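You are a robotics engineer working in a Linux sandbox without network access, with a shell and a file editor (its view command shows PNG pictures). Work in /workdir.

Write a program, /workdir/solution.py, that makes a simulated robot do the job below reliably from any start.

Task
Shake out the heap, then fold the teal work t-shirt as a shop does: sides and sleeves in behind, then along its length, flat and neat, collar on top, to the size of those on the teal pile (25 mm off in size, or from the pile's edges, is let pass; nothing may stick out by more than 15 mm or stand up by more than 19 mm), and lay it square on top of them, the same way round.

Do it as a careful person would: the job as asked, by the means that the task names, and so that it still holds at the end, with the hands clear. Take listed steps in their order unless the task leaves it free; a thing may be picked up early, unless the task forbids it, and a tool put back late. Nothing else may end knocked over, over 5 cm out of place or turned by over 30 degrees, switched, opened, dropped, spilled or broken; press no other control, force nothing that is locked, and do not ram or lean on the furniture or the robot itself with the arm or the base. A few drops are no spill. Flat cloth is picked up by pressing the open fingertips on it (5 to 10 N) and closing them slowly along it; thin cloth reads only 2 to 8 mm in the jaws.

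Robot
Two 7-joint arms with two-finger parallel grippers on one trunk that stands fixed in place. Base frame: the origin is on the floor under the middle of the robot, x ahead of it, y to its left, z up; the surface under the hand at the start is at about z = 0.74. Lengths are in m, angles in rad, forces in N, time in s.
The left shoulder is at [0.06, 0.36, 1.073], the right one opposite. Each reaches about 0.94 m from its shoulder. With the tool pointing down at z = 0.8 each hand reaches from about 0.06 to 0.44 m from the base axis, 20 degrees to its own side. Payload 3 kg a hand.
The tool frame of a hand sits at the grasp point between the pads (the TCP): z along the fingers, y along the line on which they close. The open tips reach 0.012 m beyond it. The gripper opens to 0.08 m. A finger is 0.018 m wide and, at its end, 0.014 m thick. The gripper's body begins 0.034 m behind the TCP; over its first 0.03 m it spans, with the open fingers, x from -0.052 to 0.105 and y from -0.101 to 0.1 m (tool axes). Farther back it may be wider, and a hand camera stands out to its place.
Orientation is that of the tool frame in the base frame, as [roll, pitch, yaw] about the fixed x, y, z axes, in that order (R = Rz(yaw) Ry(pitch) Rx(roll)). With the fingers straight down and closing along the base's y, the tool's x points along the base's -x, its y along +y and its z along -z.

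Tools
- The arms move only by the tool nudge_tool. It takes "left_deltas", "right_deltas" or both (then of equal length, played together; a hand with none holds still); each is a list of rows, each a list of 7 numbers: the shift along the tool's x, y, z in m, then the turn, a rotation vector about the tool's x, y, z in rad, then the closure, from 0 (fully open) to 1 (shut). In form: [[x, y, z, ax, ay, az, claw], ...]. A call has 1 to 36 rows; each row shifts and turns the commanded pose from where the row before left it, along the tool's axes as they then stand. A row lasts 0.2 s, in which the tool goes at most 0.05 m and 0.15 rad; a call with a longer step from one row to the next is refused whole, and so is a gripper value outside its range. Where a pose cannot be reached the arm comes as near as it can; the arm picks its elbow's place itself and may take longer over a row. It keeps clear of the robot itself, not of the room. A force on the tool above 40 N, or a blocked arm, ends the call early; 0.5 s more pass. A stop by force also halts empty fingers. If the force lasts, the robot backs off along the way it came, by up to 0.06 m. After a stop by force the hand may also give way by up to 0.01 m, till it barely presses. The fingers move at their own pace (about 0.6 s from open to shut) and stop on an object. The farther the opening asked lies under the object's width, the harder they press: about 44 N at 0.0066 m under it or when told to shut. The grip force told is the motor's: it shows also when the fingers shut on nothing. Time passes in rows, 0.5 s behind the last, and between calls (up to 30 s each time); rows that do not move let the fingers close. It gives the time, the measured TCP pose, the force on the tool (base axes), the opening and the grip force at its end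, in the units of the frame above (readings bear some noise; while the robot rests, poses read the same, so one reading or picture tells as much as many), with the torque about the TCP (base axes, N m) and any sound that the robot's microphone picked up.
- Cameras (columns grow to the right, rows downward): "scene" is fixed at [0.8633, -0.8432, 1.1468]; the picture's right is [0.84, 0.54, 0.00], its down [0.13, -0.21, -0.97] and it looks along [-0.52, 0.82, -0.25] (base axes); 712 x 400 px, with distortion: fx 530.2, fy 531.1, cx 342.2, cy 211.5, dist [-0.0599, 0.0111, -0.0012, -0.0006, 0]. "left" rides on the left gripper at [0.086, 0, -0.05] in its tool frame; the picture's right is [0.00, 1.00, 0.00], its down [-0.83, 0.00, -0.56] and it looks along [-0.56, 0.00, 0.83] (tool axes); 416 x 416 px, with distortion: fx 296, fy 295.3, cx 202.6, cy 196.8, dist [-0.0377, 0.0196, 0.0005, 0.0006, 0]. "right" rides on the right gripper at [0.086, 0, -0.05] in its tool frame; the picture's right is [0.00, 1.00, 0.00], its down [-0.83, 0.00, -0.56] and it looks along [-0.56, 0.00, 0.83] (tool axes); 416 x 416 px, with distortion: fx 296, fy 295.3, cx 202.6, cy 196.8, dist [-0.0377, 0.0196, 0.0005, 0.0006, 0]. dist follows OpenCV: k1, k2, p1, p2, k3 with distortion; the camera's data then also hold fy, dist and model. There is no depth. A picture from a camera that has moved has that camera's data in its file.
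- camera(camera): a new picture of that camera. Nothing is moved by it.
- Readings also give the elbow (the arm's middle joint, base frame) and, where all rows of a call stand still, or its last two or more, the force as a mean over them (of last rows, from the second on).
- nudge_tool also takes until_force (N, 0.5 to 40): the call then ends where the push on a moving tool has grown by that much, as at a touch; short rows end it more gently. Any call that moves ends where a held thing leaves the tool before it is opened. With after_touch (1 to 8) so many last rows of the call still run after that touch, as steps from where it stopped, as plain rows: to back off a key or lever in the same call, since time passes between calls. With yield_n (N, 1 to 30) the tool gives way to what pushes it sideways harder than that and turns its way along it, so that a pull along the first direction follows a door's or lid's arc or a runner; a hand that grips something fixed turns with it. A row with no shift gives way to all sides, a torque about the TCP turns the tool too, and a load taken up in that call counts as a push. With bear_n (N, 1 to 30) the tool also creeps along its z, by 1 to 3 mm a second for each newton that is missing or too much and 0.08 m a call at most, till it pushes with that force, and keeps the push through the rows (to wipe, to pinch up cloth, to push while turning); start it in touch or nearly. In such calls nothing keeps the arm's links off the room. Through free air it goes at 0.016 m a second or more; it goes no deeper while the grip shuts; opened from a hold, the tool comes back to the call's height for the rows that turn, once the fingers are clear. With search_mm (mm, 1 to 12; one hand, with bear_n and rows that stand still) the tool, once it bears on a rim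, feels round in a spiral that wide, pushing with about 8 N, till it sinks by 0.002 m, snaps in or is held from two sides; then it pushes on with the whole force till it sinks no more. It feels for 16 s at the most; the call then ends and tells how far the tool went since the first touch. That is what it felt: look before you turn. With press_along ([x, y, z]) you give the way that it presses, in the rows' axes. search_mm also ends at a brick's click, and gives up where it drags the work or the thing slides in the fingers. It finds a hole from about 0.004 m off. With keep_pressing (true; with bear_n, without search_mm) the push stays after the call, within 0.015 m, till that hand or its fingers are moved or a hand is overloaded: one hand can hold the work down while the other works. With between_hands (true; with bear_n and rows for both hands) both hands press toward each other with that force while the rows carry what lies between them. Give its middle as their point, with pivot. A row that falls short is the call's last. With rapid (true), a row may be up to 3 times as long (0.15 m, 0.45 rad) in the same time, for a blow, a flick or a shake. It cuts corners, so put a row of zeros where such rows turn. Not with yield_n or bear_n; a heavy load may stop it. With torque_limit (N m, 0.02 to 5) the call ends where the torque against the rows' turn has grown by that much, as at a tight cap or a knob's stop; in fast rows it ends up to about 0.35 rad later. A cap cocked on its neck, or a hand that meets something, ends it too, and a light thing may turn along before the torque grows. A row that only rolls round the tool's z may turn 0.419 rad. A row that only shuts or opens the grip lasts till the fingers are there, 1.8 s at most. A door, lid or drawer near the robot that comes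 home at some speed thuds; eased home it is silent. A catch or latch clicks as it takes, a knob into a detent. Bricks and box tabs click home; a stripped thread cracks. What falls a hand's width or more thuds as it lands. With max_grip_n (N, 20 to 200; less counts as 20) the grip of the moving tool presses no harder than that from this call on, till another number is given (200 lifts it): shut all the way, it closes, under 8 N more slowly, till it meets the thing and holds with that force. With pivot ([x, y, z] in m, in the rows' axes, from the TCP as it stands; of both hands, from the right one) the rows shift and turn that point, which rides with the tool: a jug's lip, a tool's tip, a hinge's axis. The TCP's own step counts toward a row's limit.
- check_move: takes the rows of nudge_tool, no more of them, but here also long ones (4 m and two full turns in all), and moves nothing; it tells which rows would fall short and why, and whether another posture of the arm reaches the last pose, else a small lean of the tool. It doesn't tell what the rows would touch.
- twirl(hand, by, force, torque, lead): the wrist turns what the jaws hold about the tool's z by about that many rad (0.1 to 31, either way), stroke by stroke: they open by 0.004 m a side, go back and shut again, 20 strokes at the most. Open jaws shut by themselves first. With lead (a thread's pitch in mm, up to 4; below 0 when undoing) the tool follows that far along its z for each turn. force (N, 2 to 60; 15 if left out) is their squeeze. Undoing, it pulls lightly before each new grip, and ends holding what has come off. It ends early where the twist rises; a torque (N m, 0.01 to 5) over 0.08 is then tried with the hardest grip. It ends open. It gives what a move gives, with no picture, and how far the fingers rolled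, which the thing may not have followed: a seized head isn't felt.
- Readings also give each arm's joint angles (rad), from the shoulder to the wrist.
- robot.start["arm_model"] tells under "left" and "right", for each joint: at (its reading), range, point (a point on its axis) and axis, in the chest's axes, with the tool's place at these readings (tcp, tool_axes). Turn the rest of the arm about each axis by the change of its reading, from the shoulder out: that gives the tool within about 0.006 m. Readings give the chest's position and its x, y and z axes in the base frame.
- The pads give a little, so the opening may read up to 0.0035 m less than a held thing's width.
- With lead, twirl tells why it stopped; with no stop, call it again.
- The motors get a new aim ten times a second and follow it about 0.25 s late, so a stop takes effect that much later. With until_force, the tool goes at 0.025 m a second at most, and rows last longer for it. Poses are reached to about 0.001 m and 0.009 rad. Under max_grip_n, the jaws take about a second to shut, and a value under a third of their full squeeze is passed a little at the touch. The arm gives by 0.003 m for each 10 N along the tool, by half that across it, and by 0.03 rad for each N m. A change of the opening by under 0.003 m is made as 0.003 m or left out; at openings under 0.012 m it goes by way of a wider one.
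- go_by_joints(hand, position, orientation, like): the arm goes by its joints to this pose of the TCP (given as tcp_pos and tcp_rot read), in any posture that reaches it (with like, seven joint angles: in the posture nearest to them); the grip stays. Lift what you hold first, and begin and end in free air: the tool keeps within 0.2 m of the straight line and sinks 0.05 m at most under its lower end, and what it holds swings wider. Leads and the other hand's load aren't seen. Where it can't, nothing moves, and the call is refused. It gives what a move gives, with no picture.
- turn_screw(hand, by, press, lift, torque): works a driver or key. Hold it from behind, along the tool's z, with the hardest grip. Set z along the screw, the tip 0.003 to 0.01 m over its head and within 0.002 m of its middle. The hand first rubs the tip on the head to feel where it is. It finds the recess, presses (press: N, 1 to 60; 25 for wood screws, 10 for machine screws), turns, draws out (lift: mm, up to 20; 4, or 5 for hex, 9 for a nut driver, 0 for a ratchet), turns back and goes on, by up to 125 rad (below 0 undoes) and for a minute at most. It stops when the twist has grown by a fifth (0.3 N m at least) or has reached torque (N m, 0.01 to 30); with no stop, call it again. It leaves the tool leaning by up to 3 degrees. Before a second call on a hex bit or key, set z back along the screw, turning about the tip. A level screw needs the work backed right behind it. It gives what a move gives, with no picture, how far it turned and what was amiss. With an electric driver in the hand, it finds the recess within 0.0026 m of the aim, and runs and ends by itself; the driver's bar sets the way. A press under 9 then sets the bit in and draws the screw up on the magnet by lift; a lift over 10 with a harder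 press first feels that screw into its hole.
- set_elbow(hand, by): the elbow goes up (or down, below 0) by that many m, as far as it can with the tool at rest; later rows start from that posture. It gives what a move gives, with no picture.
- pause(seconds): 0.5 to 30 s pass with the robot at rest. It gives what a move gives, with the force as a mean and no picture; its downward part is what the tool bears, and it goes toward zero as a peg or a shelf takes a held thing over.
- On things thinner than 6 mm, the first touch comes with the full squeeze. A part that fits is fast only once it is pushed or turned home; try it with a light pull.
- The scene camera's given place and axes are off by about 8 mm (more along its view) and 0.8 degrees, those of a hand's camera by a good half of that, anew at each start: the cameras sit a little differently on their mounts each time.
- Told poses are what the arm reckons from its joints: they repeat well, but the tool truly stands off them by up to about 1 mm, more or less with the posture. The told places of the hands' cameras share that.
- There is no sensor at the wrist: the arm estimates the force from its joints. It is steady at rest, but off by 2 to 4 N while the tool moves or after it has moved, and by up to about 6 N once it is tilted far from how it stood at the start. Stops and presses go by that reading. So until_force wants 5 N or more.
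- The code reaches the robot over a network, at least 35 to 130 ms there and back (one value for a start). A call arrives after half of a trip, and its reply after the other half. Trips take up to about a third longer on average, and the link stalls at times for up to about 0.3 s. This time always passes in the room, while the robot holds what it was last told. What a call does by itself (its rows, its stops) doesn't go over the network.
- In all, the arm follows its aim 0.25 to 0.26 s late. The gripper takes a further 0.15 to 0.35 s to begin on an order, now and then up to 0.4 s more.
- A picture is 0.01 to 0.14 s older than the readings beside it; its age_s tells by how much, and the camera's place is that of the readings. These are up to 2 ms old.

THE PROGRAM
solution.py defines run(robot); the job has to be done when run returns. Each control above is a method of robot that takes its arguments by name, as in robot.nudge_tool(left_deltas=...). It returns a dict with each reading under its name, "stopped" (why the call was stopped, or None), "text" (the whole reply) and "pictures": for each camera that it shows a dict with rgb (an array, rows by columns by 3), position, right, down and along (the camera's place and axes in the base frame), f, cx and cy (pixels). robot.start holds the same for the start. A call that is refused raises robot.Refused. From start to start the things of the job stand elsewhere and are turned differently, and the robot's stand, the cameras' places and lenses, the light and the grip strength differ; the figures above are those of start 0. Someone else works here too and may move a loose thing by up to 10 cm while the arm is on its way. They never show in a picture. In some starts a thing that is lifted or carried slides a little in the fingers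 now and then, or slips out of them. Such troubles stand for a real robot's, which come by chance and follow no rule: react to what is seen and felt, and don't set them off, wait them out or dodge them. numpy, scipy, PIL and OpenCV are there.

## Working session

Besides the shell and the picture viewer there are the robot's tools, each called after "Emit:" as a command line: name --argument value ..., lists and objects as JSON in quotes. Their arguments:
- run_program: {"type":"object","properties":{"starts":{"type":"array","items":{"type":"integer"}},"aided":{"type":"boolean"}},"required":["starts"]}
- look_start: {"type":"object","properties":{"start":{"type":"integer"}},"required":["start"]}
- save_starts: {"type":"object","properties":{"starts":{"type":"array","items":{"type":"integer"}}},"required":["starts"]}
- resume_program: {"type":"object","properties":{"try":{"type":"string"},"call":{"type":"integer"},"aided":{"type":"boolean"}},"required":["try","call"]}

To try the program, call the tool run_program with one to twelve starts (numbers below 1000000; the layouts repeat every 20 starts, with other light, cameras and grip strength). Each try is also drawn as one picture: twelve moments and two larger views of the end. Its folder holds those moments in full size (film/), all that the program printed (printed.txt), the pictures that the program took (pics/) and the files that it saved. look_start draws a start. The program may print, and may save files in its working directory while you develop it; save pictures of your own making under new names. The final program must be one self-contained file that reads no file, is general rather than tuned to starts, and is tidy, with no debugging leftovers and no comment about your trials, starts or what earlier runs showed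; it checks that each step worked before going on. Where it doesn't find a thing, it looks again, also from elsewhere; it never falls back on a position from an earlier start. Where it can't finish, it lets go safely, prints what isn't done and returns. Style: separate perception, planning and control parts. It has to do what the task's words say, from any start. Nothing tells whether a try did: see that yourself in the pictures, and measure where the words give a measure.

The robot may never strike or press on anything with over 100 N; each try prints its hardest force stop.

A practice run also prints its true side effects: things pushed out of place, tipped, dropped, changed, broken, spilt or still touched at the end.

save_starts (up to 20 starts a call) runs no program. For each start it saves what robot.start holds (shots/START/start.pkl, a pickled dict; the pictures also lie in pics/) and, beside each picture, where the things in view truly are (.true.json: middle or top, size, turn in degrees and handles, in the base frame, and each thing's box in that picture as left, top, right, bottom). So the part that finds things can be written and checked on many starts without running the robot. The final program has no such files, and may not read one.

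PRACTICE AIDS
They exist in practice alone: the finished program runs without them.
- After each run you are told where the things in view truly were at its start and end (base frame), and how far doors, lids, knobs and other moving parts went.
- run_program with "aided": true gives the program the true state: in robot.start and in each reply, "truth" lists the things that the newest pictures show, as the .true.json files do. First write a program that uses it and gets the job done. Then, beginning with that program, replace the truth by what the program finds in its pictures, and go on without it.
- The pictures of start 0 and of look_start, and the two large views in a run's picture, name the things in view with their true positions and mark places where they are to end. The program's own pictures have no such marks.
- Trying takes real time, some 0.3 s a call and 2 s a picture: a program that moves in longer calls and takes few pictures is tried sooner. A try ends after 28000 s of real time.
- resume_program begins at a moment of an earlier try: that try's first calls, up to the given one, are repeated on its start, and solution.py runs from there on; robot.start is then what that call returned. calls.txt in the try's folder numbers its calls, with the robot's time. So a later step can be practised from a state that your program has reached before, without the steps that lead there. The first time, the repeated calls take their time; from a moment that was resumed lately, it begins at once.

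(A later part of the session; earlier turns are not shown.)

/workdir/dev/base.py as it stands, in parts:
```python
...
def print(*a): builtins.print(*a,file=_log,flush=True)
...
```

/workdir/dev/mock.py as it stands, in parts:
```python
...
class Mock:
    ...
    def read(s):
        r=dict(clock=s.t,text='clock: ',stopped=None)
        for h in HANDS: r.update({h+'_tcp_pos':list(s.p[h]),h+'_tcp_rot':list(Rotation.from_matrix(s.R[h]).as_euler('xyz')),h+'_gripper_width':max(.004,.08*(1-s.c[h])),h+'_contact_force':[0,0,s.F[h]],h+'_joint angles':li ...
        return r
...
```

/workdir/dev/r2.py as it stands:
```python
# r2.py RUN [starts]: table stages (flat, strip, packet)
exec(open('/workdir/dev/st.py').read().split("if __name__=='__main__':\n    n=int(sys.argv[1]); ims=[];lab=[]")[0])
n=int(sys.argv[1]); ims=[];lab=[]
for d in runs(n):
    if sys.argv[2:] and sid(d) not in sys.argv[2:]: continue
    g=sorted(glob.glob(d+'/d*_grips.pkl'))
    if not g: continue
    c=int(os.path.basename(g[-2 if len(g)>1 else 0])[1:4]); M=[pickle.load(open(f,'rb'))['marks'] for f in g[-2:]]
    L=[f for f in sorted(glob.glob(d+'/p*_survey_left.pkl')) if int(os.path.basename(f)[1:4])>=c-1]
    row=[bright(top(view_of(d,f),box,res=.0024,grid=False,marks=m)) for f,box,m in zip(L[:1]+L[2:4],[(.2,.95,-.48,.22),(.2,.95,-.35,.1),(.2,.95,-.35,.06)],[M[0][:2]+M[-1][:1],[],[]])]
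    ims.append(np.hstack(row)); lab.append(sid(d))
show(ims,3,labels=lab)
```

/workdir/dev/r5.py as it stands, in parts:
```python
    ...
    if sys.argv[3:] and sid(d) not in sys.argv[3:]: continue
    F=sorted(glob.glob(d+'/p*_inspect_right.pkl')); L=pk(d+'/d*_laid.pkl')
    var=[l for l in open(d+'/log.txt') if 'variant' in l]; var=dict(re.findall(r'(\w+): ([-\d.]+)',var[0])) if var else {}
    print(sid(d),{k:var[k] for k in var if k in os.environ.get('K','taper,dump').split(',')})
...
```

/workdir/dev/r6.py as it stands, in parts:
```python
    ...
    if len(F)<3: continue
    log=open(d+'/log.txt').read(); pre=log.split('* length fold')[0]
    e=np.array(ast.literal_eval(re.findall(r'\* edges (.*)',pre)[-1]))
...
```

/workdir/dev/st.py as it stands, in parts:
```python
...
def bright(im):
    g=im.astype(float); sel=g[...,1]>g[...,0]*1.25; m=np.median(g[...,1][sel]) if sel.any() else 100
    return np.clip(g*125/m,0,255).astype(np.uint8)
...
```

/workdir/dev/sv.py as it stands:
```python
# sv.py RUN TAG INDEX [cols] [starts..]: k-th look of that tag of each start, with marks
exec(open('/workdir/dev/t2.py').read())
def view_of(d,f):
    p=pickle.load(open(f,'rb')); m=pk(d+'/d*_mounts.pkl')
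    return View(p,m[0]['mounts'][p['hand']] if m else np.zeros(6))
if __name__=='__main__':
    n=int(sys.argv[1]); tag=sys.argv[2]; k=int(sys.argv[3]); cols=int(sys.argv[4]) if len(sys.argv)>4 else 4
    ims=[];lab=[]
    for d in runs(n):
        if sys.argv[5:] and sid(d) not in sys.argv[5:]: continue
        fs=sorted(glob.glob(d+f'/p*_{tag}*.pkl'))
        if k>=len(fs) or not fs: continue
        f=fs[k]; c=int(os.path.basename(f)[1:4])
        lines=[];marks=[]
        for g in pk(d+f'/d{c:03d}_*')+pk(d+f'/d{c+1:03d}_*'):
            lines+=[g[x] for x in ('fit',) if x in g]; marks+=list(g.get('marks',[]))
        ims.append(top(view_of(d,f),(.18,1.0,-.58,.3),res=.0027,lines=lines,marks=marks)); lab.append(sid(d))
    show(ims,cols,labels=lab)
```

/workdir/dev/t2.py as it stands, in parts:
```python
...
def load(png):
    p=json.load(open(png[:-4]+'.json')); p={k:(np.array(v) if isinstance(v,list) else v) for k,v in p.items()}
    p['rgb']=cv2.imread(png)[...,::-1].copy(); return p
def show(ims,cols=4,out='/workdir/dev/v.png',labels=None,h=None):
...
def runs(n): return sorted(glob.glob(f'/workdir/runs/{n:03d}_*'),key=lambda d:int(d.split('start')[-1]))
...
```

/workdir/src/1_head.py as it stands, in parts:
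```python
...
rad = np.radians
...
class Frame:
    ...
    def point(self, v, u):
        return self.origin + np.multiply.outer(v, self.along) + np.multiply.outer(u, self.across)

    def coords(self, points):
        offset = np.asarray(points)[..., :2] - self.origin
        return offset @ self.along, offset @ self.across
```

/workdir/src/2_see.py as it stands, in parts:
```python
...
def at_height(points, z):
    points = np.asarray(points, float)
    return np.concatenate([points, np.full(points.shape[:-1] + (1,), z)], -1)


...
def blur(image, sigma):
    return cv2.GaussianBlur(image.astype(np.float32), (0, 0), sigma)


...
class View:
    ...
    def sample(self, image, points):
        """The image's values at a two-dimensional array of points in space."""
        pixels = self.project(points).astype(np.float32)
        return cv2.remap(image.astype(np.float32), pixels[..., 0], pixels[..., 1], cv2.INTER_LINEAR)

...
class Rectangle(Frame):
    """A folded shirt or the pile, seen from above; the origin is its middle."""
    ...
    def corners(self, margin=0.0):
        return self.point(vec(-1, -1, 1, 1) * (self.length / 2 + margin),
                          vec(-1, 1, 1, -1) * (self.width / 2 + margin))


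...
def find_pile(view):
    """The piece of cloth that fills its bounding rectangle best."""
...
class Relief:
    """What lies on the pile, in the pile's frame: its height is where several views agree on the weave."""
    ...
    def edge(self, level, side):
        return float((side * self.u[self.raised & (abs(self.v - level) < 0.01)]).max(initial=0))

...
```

```bash
cd /workdir; for d in runs/038_*; do echo $d $(grep -A2 "pinch<turn_onto" $d/log.txt | tail -2 | grep -o "w=[0-9.]*") $(grep -A2 "carry<turn_onto" $d/log.txt | grep -o "w=[0-9.]*\|q=.*\]" | head -4); done; grep -h -A2 "passed its limit" runs/038_*/log.txt | cut -c1-200; python3 dev/r2.py 38
```

```text
runs/038_start82 w=0.0076 w=0.0073 w=0.0062 q=[0.9, 1.0, -0.1, 0.7, -0.5, 0.5, -0.5] w=0.0067 q=[-0.6, 0.1, 0.4, 2.0, 0.9, 0.3, -2.6]
runs/038_start85 w=0.0066 w=0.007 w=0.0056 q=[0.8, 0.9, 0.0, 0.7, -0.5, 0.6, -0.5] w=0.0063 q=[-0.3, 0.0, 0.2, 2.0, 0.7, 0.5, -2.5]
runs/038_start87 w=0.0051 w=0.0064 w=0.0045 q=[0.9, 1.0, -0.2, 0.7, -0.6, 0.4, -0.4] w=0.0058 q=[-0.1, 0.0, -0.0, 2.0, 1.3, 0.3, -3.1]
runs/038_start89 w=0.0058 w=0.0059 w=0.0047 q=[0.9, 1.2, -0.4, 0.5, -0.7, 0.4, -0.3] w=0.0055 q=[1.6, -0.8, -1.5, 2.2, 0.6, -0.3, -3.0]
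runs/038_start90 w=0.0046 w=0.0074 w=0.0041 q=[0.8, 0.9, 0.1, 0.7, -0.4, 0.7, -0.6] w=0.0072 q=[-0.3, 0.1, 0.1, 1.9, 0.5, 0.6, -2.4]
runs/038_start91 w=0.006 w=0.0065 w=0.0055 q=[1.0, 1.1, -0.4, 0.6, -0.8, 0.3, -0.2] w=0.0055 q=[-1.5, 0.6, 1.3, 2.1, -0.8, -0.4, -1.5]
runs/038_start93 w=0.0041 w=0.0067 w=0.0033 q=[0.9, 1.1, -0.3, 0.5, -0.8, 0.4, -0.2] w=0.0059 q=[0.8, 0.1, -1.1, 2.0, 2.0, 0.6, -3.6]
runs/038_start94 w=0.005 w=0.0077 w=0.0043 q=[0.9, 1.2, -0.5, 0.5, -0.6, 0.3, -0.3] w=0.0068 q=[-1.4, 0.7, 1.2, 2.0, -0.7, -0.3, -1.6]
runs/038_start95 w=0.0059 w=0.0048 w=0.0044 q=[0.8, 0.9, 0.1, 0.7, -0.4, 0.6, -0.6] w=0.0044 q=[-0.3, 0.1, 0.1, 1.9, 0.6, 0.5, -2.4]
runs/038_start97 w=0.0059 w=0.0077 w=0.0053 q=[0.8, 1.0, 0.0, 0.7, -0.4, 0.6, -0.6] w=0.0063 q=[-0.5, 0.1, 0.2, 2.0, 0.7, 0.5, -2.5]
runs/038_start98 w=0.0064 w=0.0074 w=0.0059 q=[0.9, 1.0, -0.1, 0.7, -0.5, 0.5, -0.5] w=0.0057 q=[-0.2, 0.0, -0.0, 2.1, 1.1, 0.3, -2.8]
runs/038_start99 w=0.0042 w=0.0055 w=0.0037 q=[0.8, 0.9, -0.0, 0.8, -0.5, 0.5, -0.5] w=0.0038 q=[-0.5, 0.1, 0.3, 2.0, 0.9, 0.4, -2.7]
#167 push_board<return_board t=373.8 real=2727 stopped in row 3 (right hand): the force on the tool passed its limit at 40 N (the readings are from after the stop); the commanded pose is now the measu
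    r p=[ 0.472 -0.393  0.759] F=[-0.4, 1.7, -0.3] w=0.0797 q=[0.0, 0.5, 0.2, 2.4, -1.2, 1.0, -0.3]
#168 push_board<return_board t=377.2 real=2742  
--
#190 push_board<return_board t=403.4 real=2995 stopped in row 3 (right hand): the force on the tool passed its limit at 40 N (the readings are from after the stop); the commanded pose is now the measu
    r p=[ 0.517 -0.414  0.757] F=[0.5, 3.4, -0.8] w=0.0779 q=[-0.1, 0.6, 0.2, 2.3, -1.3, 1.0, -0.3]
#191 push_board<return_board t=406.7 real=3019  
```

View /workdir/dev/v.png

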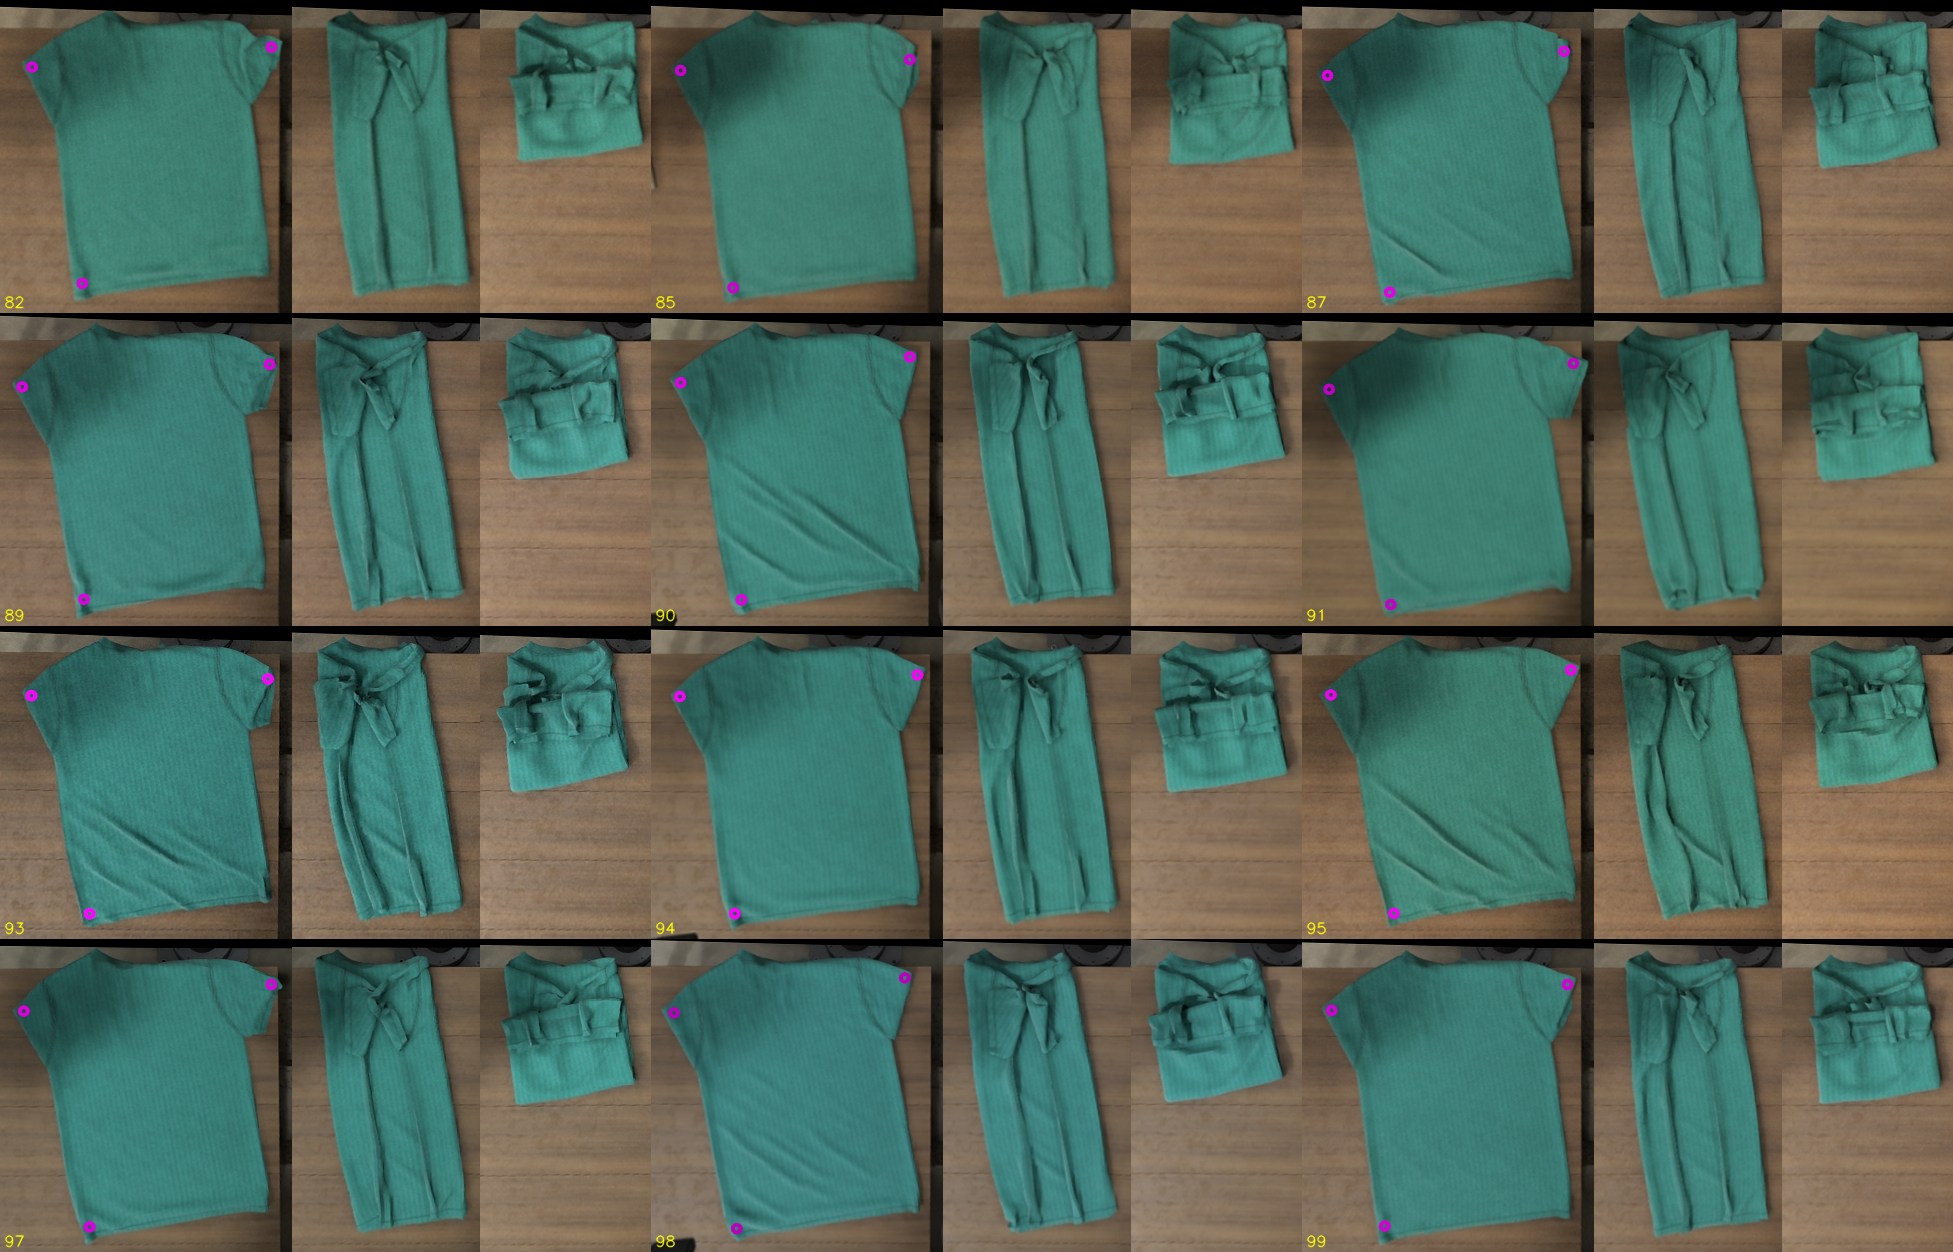

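```bash
cd /workdir; python3 - <<'E'
exec(open('/workdir/dev/st.py').read().split("if __name__=='__main__':\n    n=")[0])
import json
S=pickle.load(open(sorted(glob.glob('/workdir/shots/*/start.pkl'))[0],'rb')); print(S['arm_model']['right']['range'])
ims=[]
for d in runs(38)[:6]:
    f=sorted(glob.glob(d+'/p*measure_pile*'))[0]; v=view_of(d,f); T=pickle.load(open(f,'rb'))['truth']
    p=find_pile(v); print(sid(d),p.origin,np.degrees(p.turn),p.length,p.width)
    V_,U_=np.meshgrid(np.arange(-.22,.22,.001),np.arange(-.19,.19,.001),indexing='ij')
    im=bright(v.sample(v.rgb,at_height(p.point(V_,U_),.787)))
    for q in T:
        if 'work' in q['name'] or 'size' not in q: continue
        print('   ',q['name'],q['size'],q['yaw']+90,np.round(1000*np.array(p.coords(np.array(q['centre'])))),q['centre'][2])
        if q['centre'][2]>.77 and 'folded' in q['name']:
            r=Rectangle(q['centre'][:2],rad(q['yaw']+90),q['size'][1],q['size'][0]); c=np.array(p.coords(r.corners())).T
            cv2.polylines(im,[np.int32((c[:,::-1]+[.19,.22])*1000)],True,(255,0,255),1)
    ims.append(im)
show(ims,3)
E
grep -h "TRUE {'name': 'teal work" runs/038_start85/log.txt runs/038_start87/log.txt | cut -c1-700
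```

```text
[[-2.86234, 2.86234], [-1.72788, 1.72788], [-2.86234, 2.86234], [0.10472, 3.03687], [-2.86234, 2.86234], [-0.57596, 3.12414], [-3.64774, 2.07694]]
82 [ 0.506 -0.746] -4.5139999389648136 0.35242974758148193 0.2832765579223633
    folded teal t-shirt [0.286, 0.372, 0.02] -5.0 [7. 3.] 0.778
85 [ 0.499 -0.657] 13.49572372436523 0.3534044623374939 0.28292587399482727
    folded teal t-shirt [0.286, 0.372, 0.02] 14.0 [6. 3.] 0.778
87 [ 0.473 -0.669] 0.0 0.3539999723434448 0.28200000524520874
    folded teal t-shirt [0.286, 0.372, 0.02] 2.0 [2. 0.] 0.778
89 [ 0.499 -0.751] 6.193904399871829 0.3541375994682312 0.2825116813182831
    folded teal t-shirt [0.286, 0.372, 0.02] 5.0 [8. 3.] 0.778
90 [ 0.472 -0.681] 0.0 0.35199999809265137 0.28200000524520874
    folded teal t-shirt [0.286, 0.372, 0.02] 1.0 [ 5. -0.] 0.778
91 [ 0.482 -0.743] 7.4958467483520534 0.3532707989215851 0.2812599241733551
    folded teal t-shirt [0.286, 0.372, 0.02] 7.0 [7. 3.] 0.778
    TRUE {'name': 'teal work t-shirt', 'centre': [0.531, -0.265, 0.781], 'corners': [[0.631, -0.329, 0.748], [0.606, -0.136, 0.749], [0.428, -0.195, 0.749], [0.466, -0.35, 0.798]], 'top_z': 0.871, 'own_corners': [[0.626, -0.252, 0.749], [0.523, -0.287, 0.741], [0.617, -0.158, 0.748], [0.606, -0.329, 0.741]], 'lies_open': 0.12, 'neck': [0.425, -0.231, 0.744]}
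    TRUE {'name': 'teal work t-shirt', 'centre': [0.496, -0.65, 0.799], 'corners': [[0.708, -0.72, 0.792], [0.611, -0.469, 0.794], [0.309, -0.553, 0.798], [0.377, -0.831, 0.804]], 'top_z': 0.821, 'own_corners': [[0.604, -0.529, 0.795], [0.638, -0.696, 0.797], [0.608, -0.672, 0.794], [0.571, -0.569, 0.793]], 'lies_open': 0.3, 'neck': [0.679, -0.617, 0.79]}
    TRUE {'name': 'teal work t-shirt', 'centre': [0.531, -0.265, 0.781], 'corners': [[0.631, -0.329, 0.748], [0.606, -0.136, 0.749], [0.428, -0.195, 0.749], [0.466, -0.35, 0.798]], 'top_z': 0.871, 'own_corners': [[0.626, -0.252, 0.749], [0.523, -0.287, 0.741], [0.617, -0.158, 0.748], [0.606, -0.329, 0.741]], 'lies_open': 0.12, 'neck': [0.425, -0.231, 0.744]}
    TRUE {'name': 'teal work t-shirt', 'centre': [0.463, -0.658, 0.8], 'corners': [[0.635, -0.787, 0.803], [0.634, -0.519, 0.795], [0.319, -0.518, 0.8], [0.298, -0.795, 0.805]], 'top_z': 0.823, 'own_corners': [[0.599, -0.59, 0.793], [0.592, -0.767, 0.798], [0.559, -0.712, 0.794], [0.558, -0.606, 0.797]], 'lies_open': 0.3, 'neck': [0.649, -0.676, 0.79]}
```

View /workdir/dev/v.png

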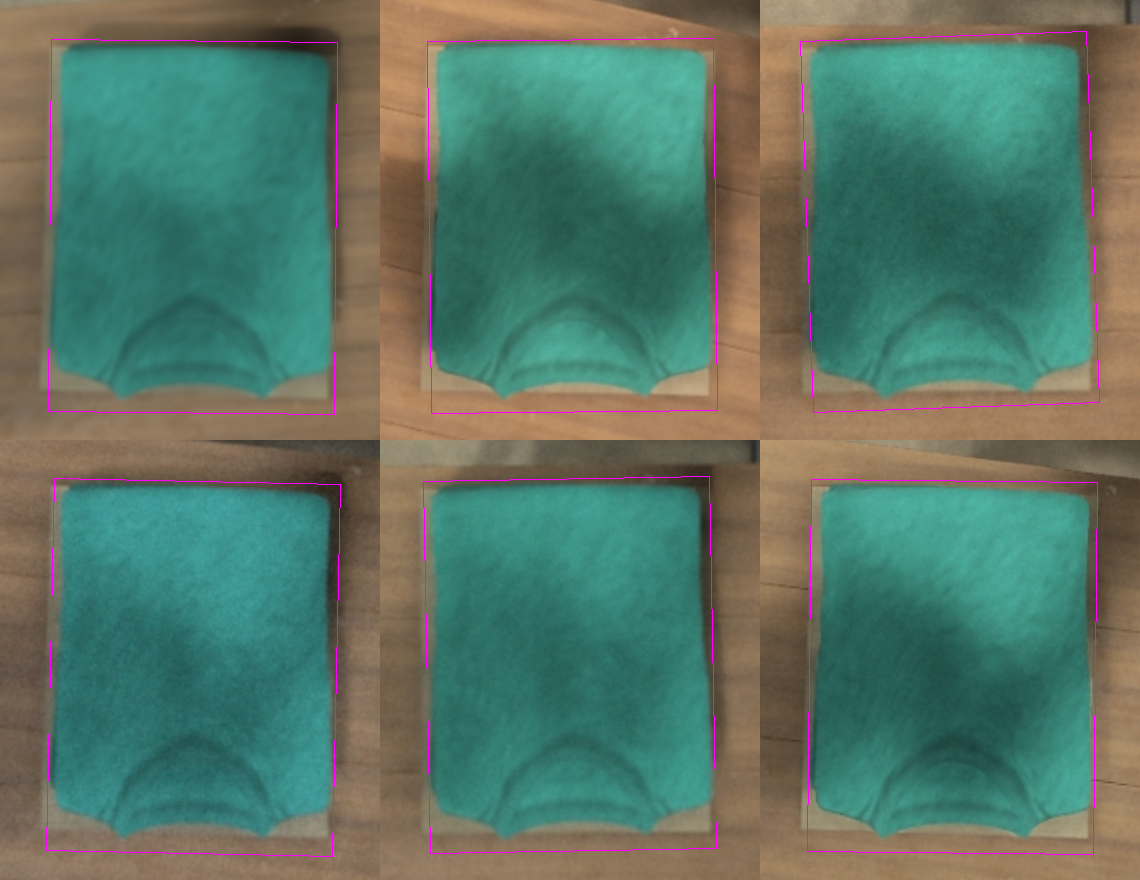

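```bash
cd /workdir; cat > dev/r7.py <<'E'
# r7.py RUN: strip, packet and laid edge profiles
exec(open('/workdir/dev/st.py').read().split("if __name__=='__main__':\n    n=")[0])
for d in [d for n in sys.argv[1].split(',') for d in runs(int(n))]:
    if sys.argv[2:] and sid(d) not in sys.argv[2:]: continue
    log=open(d+'/log.txt').read().splitlines(); k=[i for i,l in enumerate(log) if '* length fold' in l]
    if not k: continue
    var=dict(re.findall(r'(\w+): ([-\d.]+)',[l for l in log if 'variant' in l][0])) if any('variant' in l for l in log) else {}
    print('==',sid(d),{q:var[q] for q in var if q in os.environ.get('K','grip,dump').split(',')})
    e=eval([l for l in log[:k[0]] if '* edges' in l][-1].split('edges')[1]); print(' strip L',e[0],'\n strip R',e[1])
    F=sorted(glob.glob(d+'/p*_inspect_right.pkl')); L=pk(d+'/d*_laid.pkl'); best=None
    for j in range(len(L)):
        p=Rectangle(*L[j]['pile']); r=Relief([view_of(d,f) for f in F[5*j:5*j+5]],p)
        if r.area<.03: break
        best=r
    if best is None: continue
    r=best; lv=np.arange(-.16,.17,.03)
    for s,n in ((1,'L'),(-1,'R')): print(' laid ',n,[int(1000*(s*r.u[r.cloth&(abs(r.v-l)<.01)]).max(initial=0)) for l in lv],' raised',[int(1000*r.edge(l,s)) for l in lv])
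E
python3 dev/r7.py 38
```

```text
== 82 {'dump': '0.100', 'grip': '0.060'}
 strip L [155, 148, 145, 143, 144, 146, 145, 143, 143, 143, 141, 141] 
 strip R [130, 133, 136, 137, 140, 143, 146, 147, 145, 143, 141, 139]
 laid  L [140, 140, 138, 138, 140, 144, 146, 148, 150, 150, 144, 96]  raised [140, 140, 138, 138, 140, 144, 146, 148, 150, 150, 144, 96]
 laid  R [145, 143, 149, 147, 139, 151, 145, 153, 159, 161, 133, 121]  raised [145, 143, 145, 143, 139, 145, 145, 153, 159, 161, 133, 121]
== 85 {'dump': '0.100', 'grip': '0.060'}
 strip L [148, 144, 140, 140, 142, 141, 142, 140, 138, 135, 135, 135] 
 strip R [134, 135, 138, 138, 140, 140, 141, 142, 140, 135, 136, 135]
 laid  L [134, 136, 136, 136, 138, 138, 140, 140, 142, 142, 142, 122]  raised [134, 136, 136, 136, 138, 138, 140, 140, 142, 142, 142, 122]
 laid  R [139, 139, 137, 137, 135, 133, 139, 143, 141, 131, 131, 125]  raised [139, 139, 137, 137, 135, 133, 139, 143, 141, 131, 131, 125]
== 87 {'dump': '0.040', 'grip': '0.060'}
 strip L [144, 137, 134, 135, 135, 135, 136, 137, 137, 136, 129, 126] 
 strip R [124, 129, 129, 131, 134, 137, 137, 136, 135, 133, 135, 127]
 laid  L [126, 132, 132, 130, 130, 130, 130, 132, 132, 132, 134, 134]  raised [126, 132, 132, 130, 130, 130, 130, 132, 132, 132, 134, 134]
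 laid  R [135, 135, 133, 133, 137, 143, 147, 151, 149, 137, 133, 131]  raised [135, 135, 133, 133, 137, 143, 147, 151, 149, 137, 133, 131]
== 89 {'dump': '0.100', 'grip': '0.060'}
 strip L [142, 140, 138, 137, 137, 138, 139, 139, 138, 135, 134, 133] 
 strip R [124, 126, 129, 133, 136, 138, 139, 138, 137, 135, 134, 133]
 laid  L [122, 126, 128, 128, 132, 134, 136, 138, 140, 144, 144, 118]  raised [122, 126, 128, 128, 132, 134, 136, 138, 140, 144, 144, 116]
 laid  R [129, 131, 131, 129, 127, 123, 131, 139, 143, 141, 119, 109]  raised [129, 131, 131, 129, 127, 123, 131, 139, 143, 141, 119, 109]
== 90 {'dump': '0.040', 'grip': '0.045'}
 strip L [138, 137, 136, 136, 136, 137, 137, 136, 136, 134, 132, 125] 
 strip R [127, 130, 131, 133, 135, 136, 137, 137, 135, 131, 133, 130]
 laid  L [140, 140, 140, 140, 138, 138, 136, 136, 136, 134, 134, 110]  raised [140, 140, 140, 140, 138, 138, 136, 136, 136, 134, 134, 110]
 laid  R [131, 129, 129, 133, 137, 141, 137, 139, 143, 141, 141, 131]  raised [131, 129, 129, 133, 137, 141, 137, 139, 143, 141, 141, 131]
== 91 {'dump': '0.040', 'grip': '0.060'}
 strip L [140, 139, 138, 137, 138, 139, 138, 137, 136, 132, 128, 126] 
 strip R [128, 131, 130, 135, 137, 139, 138, 137, 135, 133, 130, 123]
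 laid  L [126, 136, 136, 138, 142, 144, 146, 150, 152, 154, 148, 138]  raised [126, 136, 136, 138, 142, 144, 146, 150, 152, 154, 148, 0]
 laid  R [125, 129, 131, 129, 127, 125, 123, 121, 121, 123, 117, 111]  raised [125, 129, 131, 129, 127, 125, 123, 121, 121, 123, 117, 111]
== 93 {'dump': '0.040', 'grip': '0.060'}
 strip L [141, 143, 141, 140, 140, 139, 137, 136, 134, 131, 131, 129] 
 strip R [127, 127, 132, 132, 135, 138, 138, 138, 136, 133, 128, 128]
 laid  L [104, 122, 132, 136, 144, 154, 162, 168, 174, 184, 168, 118]  raised [104, 122, 132, 136, 144, 154, 162, 164, 164, 164, 154, 118]
 laid  R [133, 135, 133, 133, 133, 139, 137, 139, 141, 145, 147, 109]  raised [133, 135, 133, 133, 133, 139, 137, 139, 141, 145, 147, 109]
== 94 {'dump': '0.040', 'grip': '0.045'}
 strip L [138, 140, 139, 139, 140, 140, 139, 139, 138, 136, 135, 136] 
 strip R [128, 128, 130, 133, 138, 141, 140, 139, 137, 135, 138, 136]
 laid  L [134, 132, 134, 138, 140, 142, 146, 152, 158, 148, 152, 132]  raised [134, 132, 134, 138, 140, 142, 146, 152, 158, 148, 152, 132]
 laid  R [133, 131, 129, 129, 129, 137, 141, 149, 151, 149, 125, 119]  raised [133, 131, 129, 129, 129, 137, 141, 149, 151, 149, 125, 119]
== 95 {'dump': '0.100', 'grip': '0.045'}
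 strip L [132, 134, 133, 134, 137, 140, 139, 139, 139, 137, 133, 131] 
 strip R [131, 132, 134, 138, 140, 139, 138, 139, 138, 136, 135, 127]
 laid  L [142, 142, 144, 144, 144, 146, 148, 148, 148, 146, 158, 132]  raised [142, 142, 144, 144, 144, 146, 148, 148, 148, 146, 158, 132]
 laid  R [129, 129, 129, 129, 127, 133, 139, 147, 149, 149, 123, 121]  raised [129, 129, 129, 129, 127, 133, 139, 147, 149, 149, 123, 121]
== 97 {'dump': '0.100', 'grip': '0.045'}
 strip L [142, 140, 140, 140, 143, 141, 142, 142, 140, 139, 137, 131] 
 strip R [125, 130, 130, 133, 139, 141, 144, 143, 138, 134, 140, 136]
 laid  L [132, 138, 144, 144, 146, 148, 150, 152, 156, 156, 150, 120]  raised [132, 138, 144, 144, 146, 148, 150, 152, 156, 156, 150, 114]
 laid  R [141, 135, 133, 135, 143, 149, 153, 145, 147, 137, 131, 133]  raised [141, 135, 133, 135, 143, 149, 153, 145, 147, 137, 131, 129]
== 98 {'dump': '0.100', 'grip': '0.060'}
 strip L [140, 142, 142, 140, 141, 141, 139, 138, 137, 134, 134, 135] 
 strip R [118, 123, 126, 130, 135, 139, 140, 141, 138, 133, 133, 126]
 laid  L [144, 142, 142, 140, 142, 140, 140, 140, 140, 142, 136, 114]  raised [144, 142, 142, 140, 142, 140, 140, 140, 140, 142, 136, 114]
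 laid  R [123, 121, 121, 121, 129, 129, 135, 139, 141, 139, 117, 109]  raised [123, 121, 121, 121, 129, 129, 135, 139, 141, 139, 117, 109]
== 99 {'dump': '0.100', 'grip': '0.045'}
 strip L [139, 140, 138, 139, 141, 143, 143, 143, 142, 140, 139, 136] 
 strip R [128, 132, 132, 137, 140, 142, 142, 142, 141, 139, 139, 138]
 laid  L [134, 138, 138, 138, 140, 142, 142, 144, 150, 146, 144, 106]  raised [134, 138, 138, 138, 140, 142, 142, 144, 150, 146, 144, 96]
 laid  R [139, 145, 145, 141, 137, 137, 133, 141, 145, 147, 135, 127]  raised [139, 145, 145, 141, 137, 137, 133, 141, 145, 147, 135, 127]
```

```bash
cd /workdir; for d in runs/038_*; do echo == $d; grep -h "\* body\|\* edges\|check right\|\* grips" $d/log.txt | head -9 | cut -c1-200; done 2>&1 | head -90
```

```text
== runs/038_start82
  * body [ 0.881 -0.065] 6.858 0.682 0.474
  * edges [[303, 327, 303, 265, 235, 237, 237, 237, 237, 237, 237, 234], [293, 283, 265, 247, 237, 237, 237, 237, 237, 237, 237, 233]]
  * grips {left: [-0.558, 0.274], right: [-0.028, 0.217]}
  * body [ 0.88  -0.028] 6.276 0.662 0.382
  * edges [[245, 282, 261, 221, 189, 192, 192, 190, 190, 191, 191, 187], [173, 177, 178, 181, 184, 189, 192, 193, 193, 189, 187, 188]]
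  * check right [174, 178, 180, 183, 187, 192, 193, 193, 192, 190, 188]
  * grips {right: [-0.543, 0.259], left: [-0.028, 0.170]}
  * body [ 0.887 -0.064] 6.815 0.668 0.288
  * edges [[155, 148, 145, 143, 144, 146, 145, 143, 143, 143, 141, 141], [130, 133, 136, 137, 140, 143, 146, 147, 145, 143, 141, 139]]
== runs/038_start85
  * body [ 0.89  -0.067] 7.195 0.680 0.469
  * edges [[274, 293, 290, 264, 234, 235, 234, 235, 235, 234, 232, 229], [293, 282, 264, 244, 235, 236, 236, 234, 234, 234, 233, 231]]
  * grips {left: [-0.561, 0.275], right: [-0.028, 0.215]}
  * body [ 0.886 -0.033] 5.568 0.666 0.374
  * edges [[225, 242, 239, 215, 185, 187, 188, 188, 187, 187, 185, 183], [173, 172, 179, 184, 185, 185, 188, 191, 188, 186, 184, 183]]
  * check right [174, 176, 179, 184, 185, 188, 190, 190, 186, 183, 184]
  * grips {right: [-0.524, 0.225], left: [-0.028, 0.167]}
  * body [ 0.892 -0.07 ] 5.883 0.671 0.280
  * edges [[148, 144, 140, 140, 142, 141, 142, 140, 138, 135, 135, 135], [134, 135, 138, 138, 140, 140, 141, 142, 140, 135, 136, 135]]
== runs/038_start87
  * body [ 0.891 -0.056] 9.905 0.680 0.469
  * edges [[289, 316, 302, 267, 237, 237, 236, 234, 233, 233, 235, 233], [289, 278, 259, 241, 234, 236, 237, 236, 234, 234, 231, 229]]
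  * grips {left: [-0.566, 0.271], right: [-0.028, 0.213]}
  * body [ 0.885 -0.022] 8.058 0.675 0.381
  * edges [[244, 265, 249, 216, 191, 192, 191, 190, 190, 189, 191, 190], [172, 179, 180, 183, 188, 191, 192, 192, 191, 189, 191, 185]]
  * check right [176, 178, 182, 187, 190, 191, 193, 192, 190, 187, 188]
  * grips {right: [-0.533, 0.248], left: [-0.028, 0.174]}
  * body [ 0.895 -0.063] 8.556 0.683 0.272
  * edges [[144, 137, 134, 135, 135, 135, 136, 137, 137, 136, 129, 126], [124, 129, 129, 131, 134, 137, 137, 136, 135, 133, 135, 127]]
== runs/038_start89
  * body [ 0.88  -0.065] 9.001 0.676 0.471
  * edges [[291, 332, 323, 301, 238, 238, 238, 235, 235, 233, 233, 228], [296, 287, 272, 251, 237, 238, 238, 236, 236, 234, 229, 228]]
  * grips {left: [-0.555, 0.279], right: [-0.028, 0.212]}
  * body [ 0.874 -0.029] 8.391 0.669 0.387
  * edges [[250, 290, 281, 257, 196, 197, 195, 195, 193, 191, 190, 188], [181, 184, 188, 189, 193, 196, 195, 195, 194, 192, 189, 188]]
  * check right [182, 186, 187, 191, 194, 195, 195, 194, 192, 191, 187]
  * grips {right: [-0.518, 0.273], left: [-0.028, 0.172]}
  * body [ 0.888 -0.072] 9.694 0.680 0.275
  * edges [[142, 140, 138, 137, 137, 138, 139, 139, 138, 135, 134, 133], [124, 126, 129, 133, 136, 138, 139, 138, 137, 135, 134, 133]]
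== runs/038_start90
  * body [ 0.879 -0.053] 9.662 0.677 0.468
  * edges [[271, 305, 286, 261, 237, 237, 234, 233, 231, 230, 231, 226], [286, 273, 256, 240, 233, 235, 235, 236, 234, 230, 227, 225]]
  * grips {left: [-0.566, 0.266], right: [-0.028, 0.210]}
  * body [ 0.875 -0.023] 8.045 0.668 0.385
  * edges [[236, 259, 239, 217, 196, 196, 195, 194, 190, 188, 190, 186], [184, 187, 188, 191, 193, 195, 195, 195, 192, 187, 189, 187]]
  * check right [186, 187, 189, 193, 195, 195, 196, 194, 191, 185, 189]
  * grips {right: [-0.543, 0.241], left: [-0.028, 0.173]}
  * body [ 0.882 -0.061] 9.642 0.675 0.273
  * edges [[138, 137, 136, 136, 136, 137, 137, 136, 136, 134, 132, 125], [127, 130, 131, 133, 135, 136, 137, 137, 135, 131, 133, 130]]
== runs/038_start91
  * body [ 0.891 -0.056] 9.448 0.675 0.471
  * edges [[293, 353, 339, 304, 237, 238, 236, 236, 235, 236, 233, 229], [289, 280, 264, 248, 237, 237, 237, 236, 236, 235, 234, 225]]
  * grips {left: [-0.562, 0.271], right: [-0.028, 0.210]}
  * body [ 0.88  -0.025] 8.291 0.673 0.386
  * edges [[249, 310, 294, 265, 196, 195, 193, 192, 193, 191, 188, 184], [181, 182, 182, 191, 192, 195, 195, 194, 193, 191, 187, 182]]
  * check right [181, 184, 184, 192, 193, 194, 194, 193, 192, 190, 186]
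  * grips {right: [-0.526, 0.274], left: [-0.028, 0.169]}
  * body [ 0.892 -0.062] 9.538 0.679 0.273
  * edges [[140, 139, 138, 137, 138, 139, 138, 137, 136, 132, 128, 126], [128, 131, 130, 135, 137, 139, 138, 137, 135, 133, 130, 123]]
== runs/038_start93
  * body [ 0.881 -0.053] 9.867 0.672 0.470
  * edges [[284, 323, 319, 302, 240, 238, 236, 234, 232, 231, 231, 229], [277, 269, 251, 238, 232, 235, 237, 236, 235, 230, 228, 225]]
  * grips {left: [-0.568, 0.259], right: [-0.028, 0.211]}
  * body [ 0.879 -0.021] 9.354 0.673 0.393
  * edges [[253, 286, 281, 265, 202, 202, 199, 196, 194, 191, 189, 187], [190, 192, 196, 194, 199, 200, 199, 198, 196, 192, 188, 187]]
  * check right [190, 193, 196, 197, 199, 200, 199, 197, 193, 188, 187]
  * grips {right: [-0.516, 0.270], left: [-0.028, 0.171]}
  * body [ 0.884 -0.066] 11.104 0.675 0.272
  * edges [[141, 143, 141, 140, 140, 139, 137, 136, 134, 131, 131, 129], [127, 127, 132, 132, 135, 138, 138, 138, 136, 133, 128, 128]]
== runs/038_start94
  * body [ 0.888 -0.063] 7.763 0.678 0.473
  * edges [[294, 313, 288, 261, 236, 237, 237, 237, 236, 235, 237, 236], [293, 279, 260, 242, 235, 237, 237, 236, 236, 236, 237, 231]]
  * grips {left: [-0.562, 0.275], right: [-0.028, 0.215]}
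  * body [ 0.884 -0.028] 7.358 0.673 0.380
  * edges [[250, 274, 250, 219, 193, 192, 191, 190, 187, 187, 188, 186], [178, 178, 181, 183, 189, 192, 191, 191, 190, 189, 186, 185]]
  * check right [180, 179, 182, 186, 191, 192, 192, 189, 188, 188, 186]
  * grips {right: [-0.540, 0.257], left: [-0.028, 0.170]}
  * body [ 0.891 -0.065] 8.558 0.678 0.277
  * edges [[138, 140, 139, 139, 140, 140, 139, 139, 138, 136, 135, 136], [128, 128, 130, 133, 138, 141, 140, 139, 137, 135, 138, 136]]
== runs/038_start95
  * body [ 0.876 -0.045] 10.836 0.682 0.471
  * edges [[280, 334, 310, 274, 238, 237, 236, 236, 233, 233, 232, 231], [282, 269, 250, 236, 233, 236, 236, 238, 235, 231, 230, 230]]
  * grips {left: [-0.572, 0.264], right: [-0.028, 0.214]}
  * body [ 0.871 -0.017] 8.447 0.657 0.383
  * edges [[247, 283, 251, 220, 191, 192, 193, 192, 191, 189, 190, 186], [178, 181, 185, 190, 192, 192, 192, 192, 193, 191, 190, 183]]
  * check right [180, 181, 186, 192, 192, 191, 192, 193, 193, 189, 186]
  * grips {right: [-0.535, 0.262], left: [-0.028, 0.173]}
  * body [ 0.877 -0.06 ] 8.885 0.658 0.276
  * edges [[132, 134, 133, 134, 137, 140, 139, 139, 139, 137, 133, 131], [131, 132, 134, 138, 140, 139, 138, 139, 138, 136, 135, 127]]
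```

```bash
cd /workdir; cat > dev/z.py <<'E'
# z.py RUN starts: raw last inspection views, zoomed
exec(open('/workdir/dev/st.py').read().split("if __name__=='__main__':\n    n=")[0])
ims=[];lab=[]
for d in runs(int(sys.argv[1])):
    if sid(d) not in sys.argv[2:]: continue
    F=sorted(glob.glob(d+'/p*_inspect_right.pkl')); L=pk(d+'/d*_laid.pkl'); p=Rectangle(*L[0]['pile'])
    V_,U_=np.meshgrid(np.arange(-.2,.22,.0009),np.arange(-.18,.18,.0009),indexing='ij')
    for f in (F[0],F[min(5,len(F)-1)]):
        v=view_of(d,f); im=bright(v.sample(v.rgb,at_height(p.point(V_,U_),.805))).astype(float); g=blur(im,12)
        ims.append(np.clip(g+2.2*(im-g),0,255).astype(np.uint8)); lab.append(sid(d))
show(ims,4,labels=lab)
E
python3 dev/z.py 38 90 98 99 94
```

```text
(no output)
```

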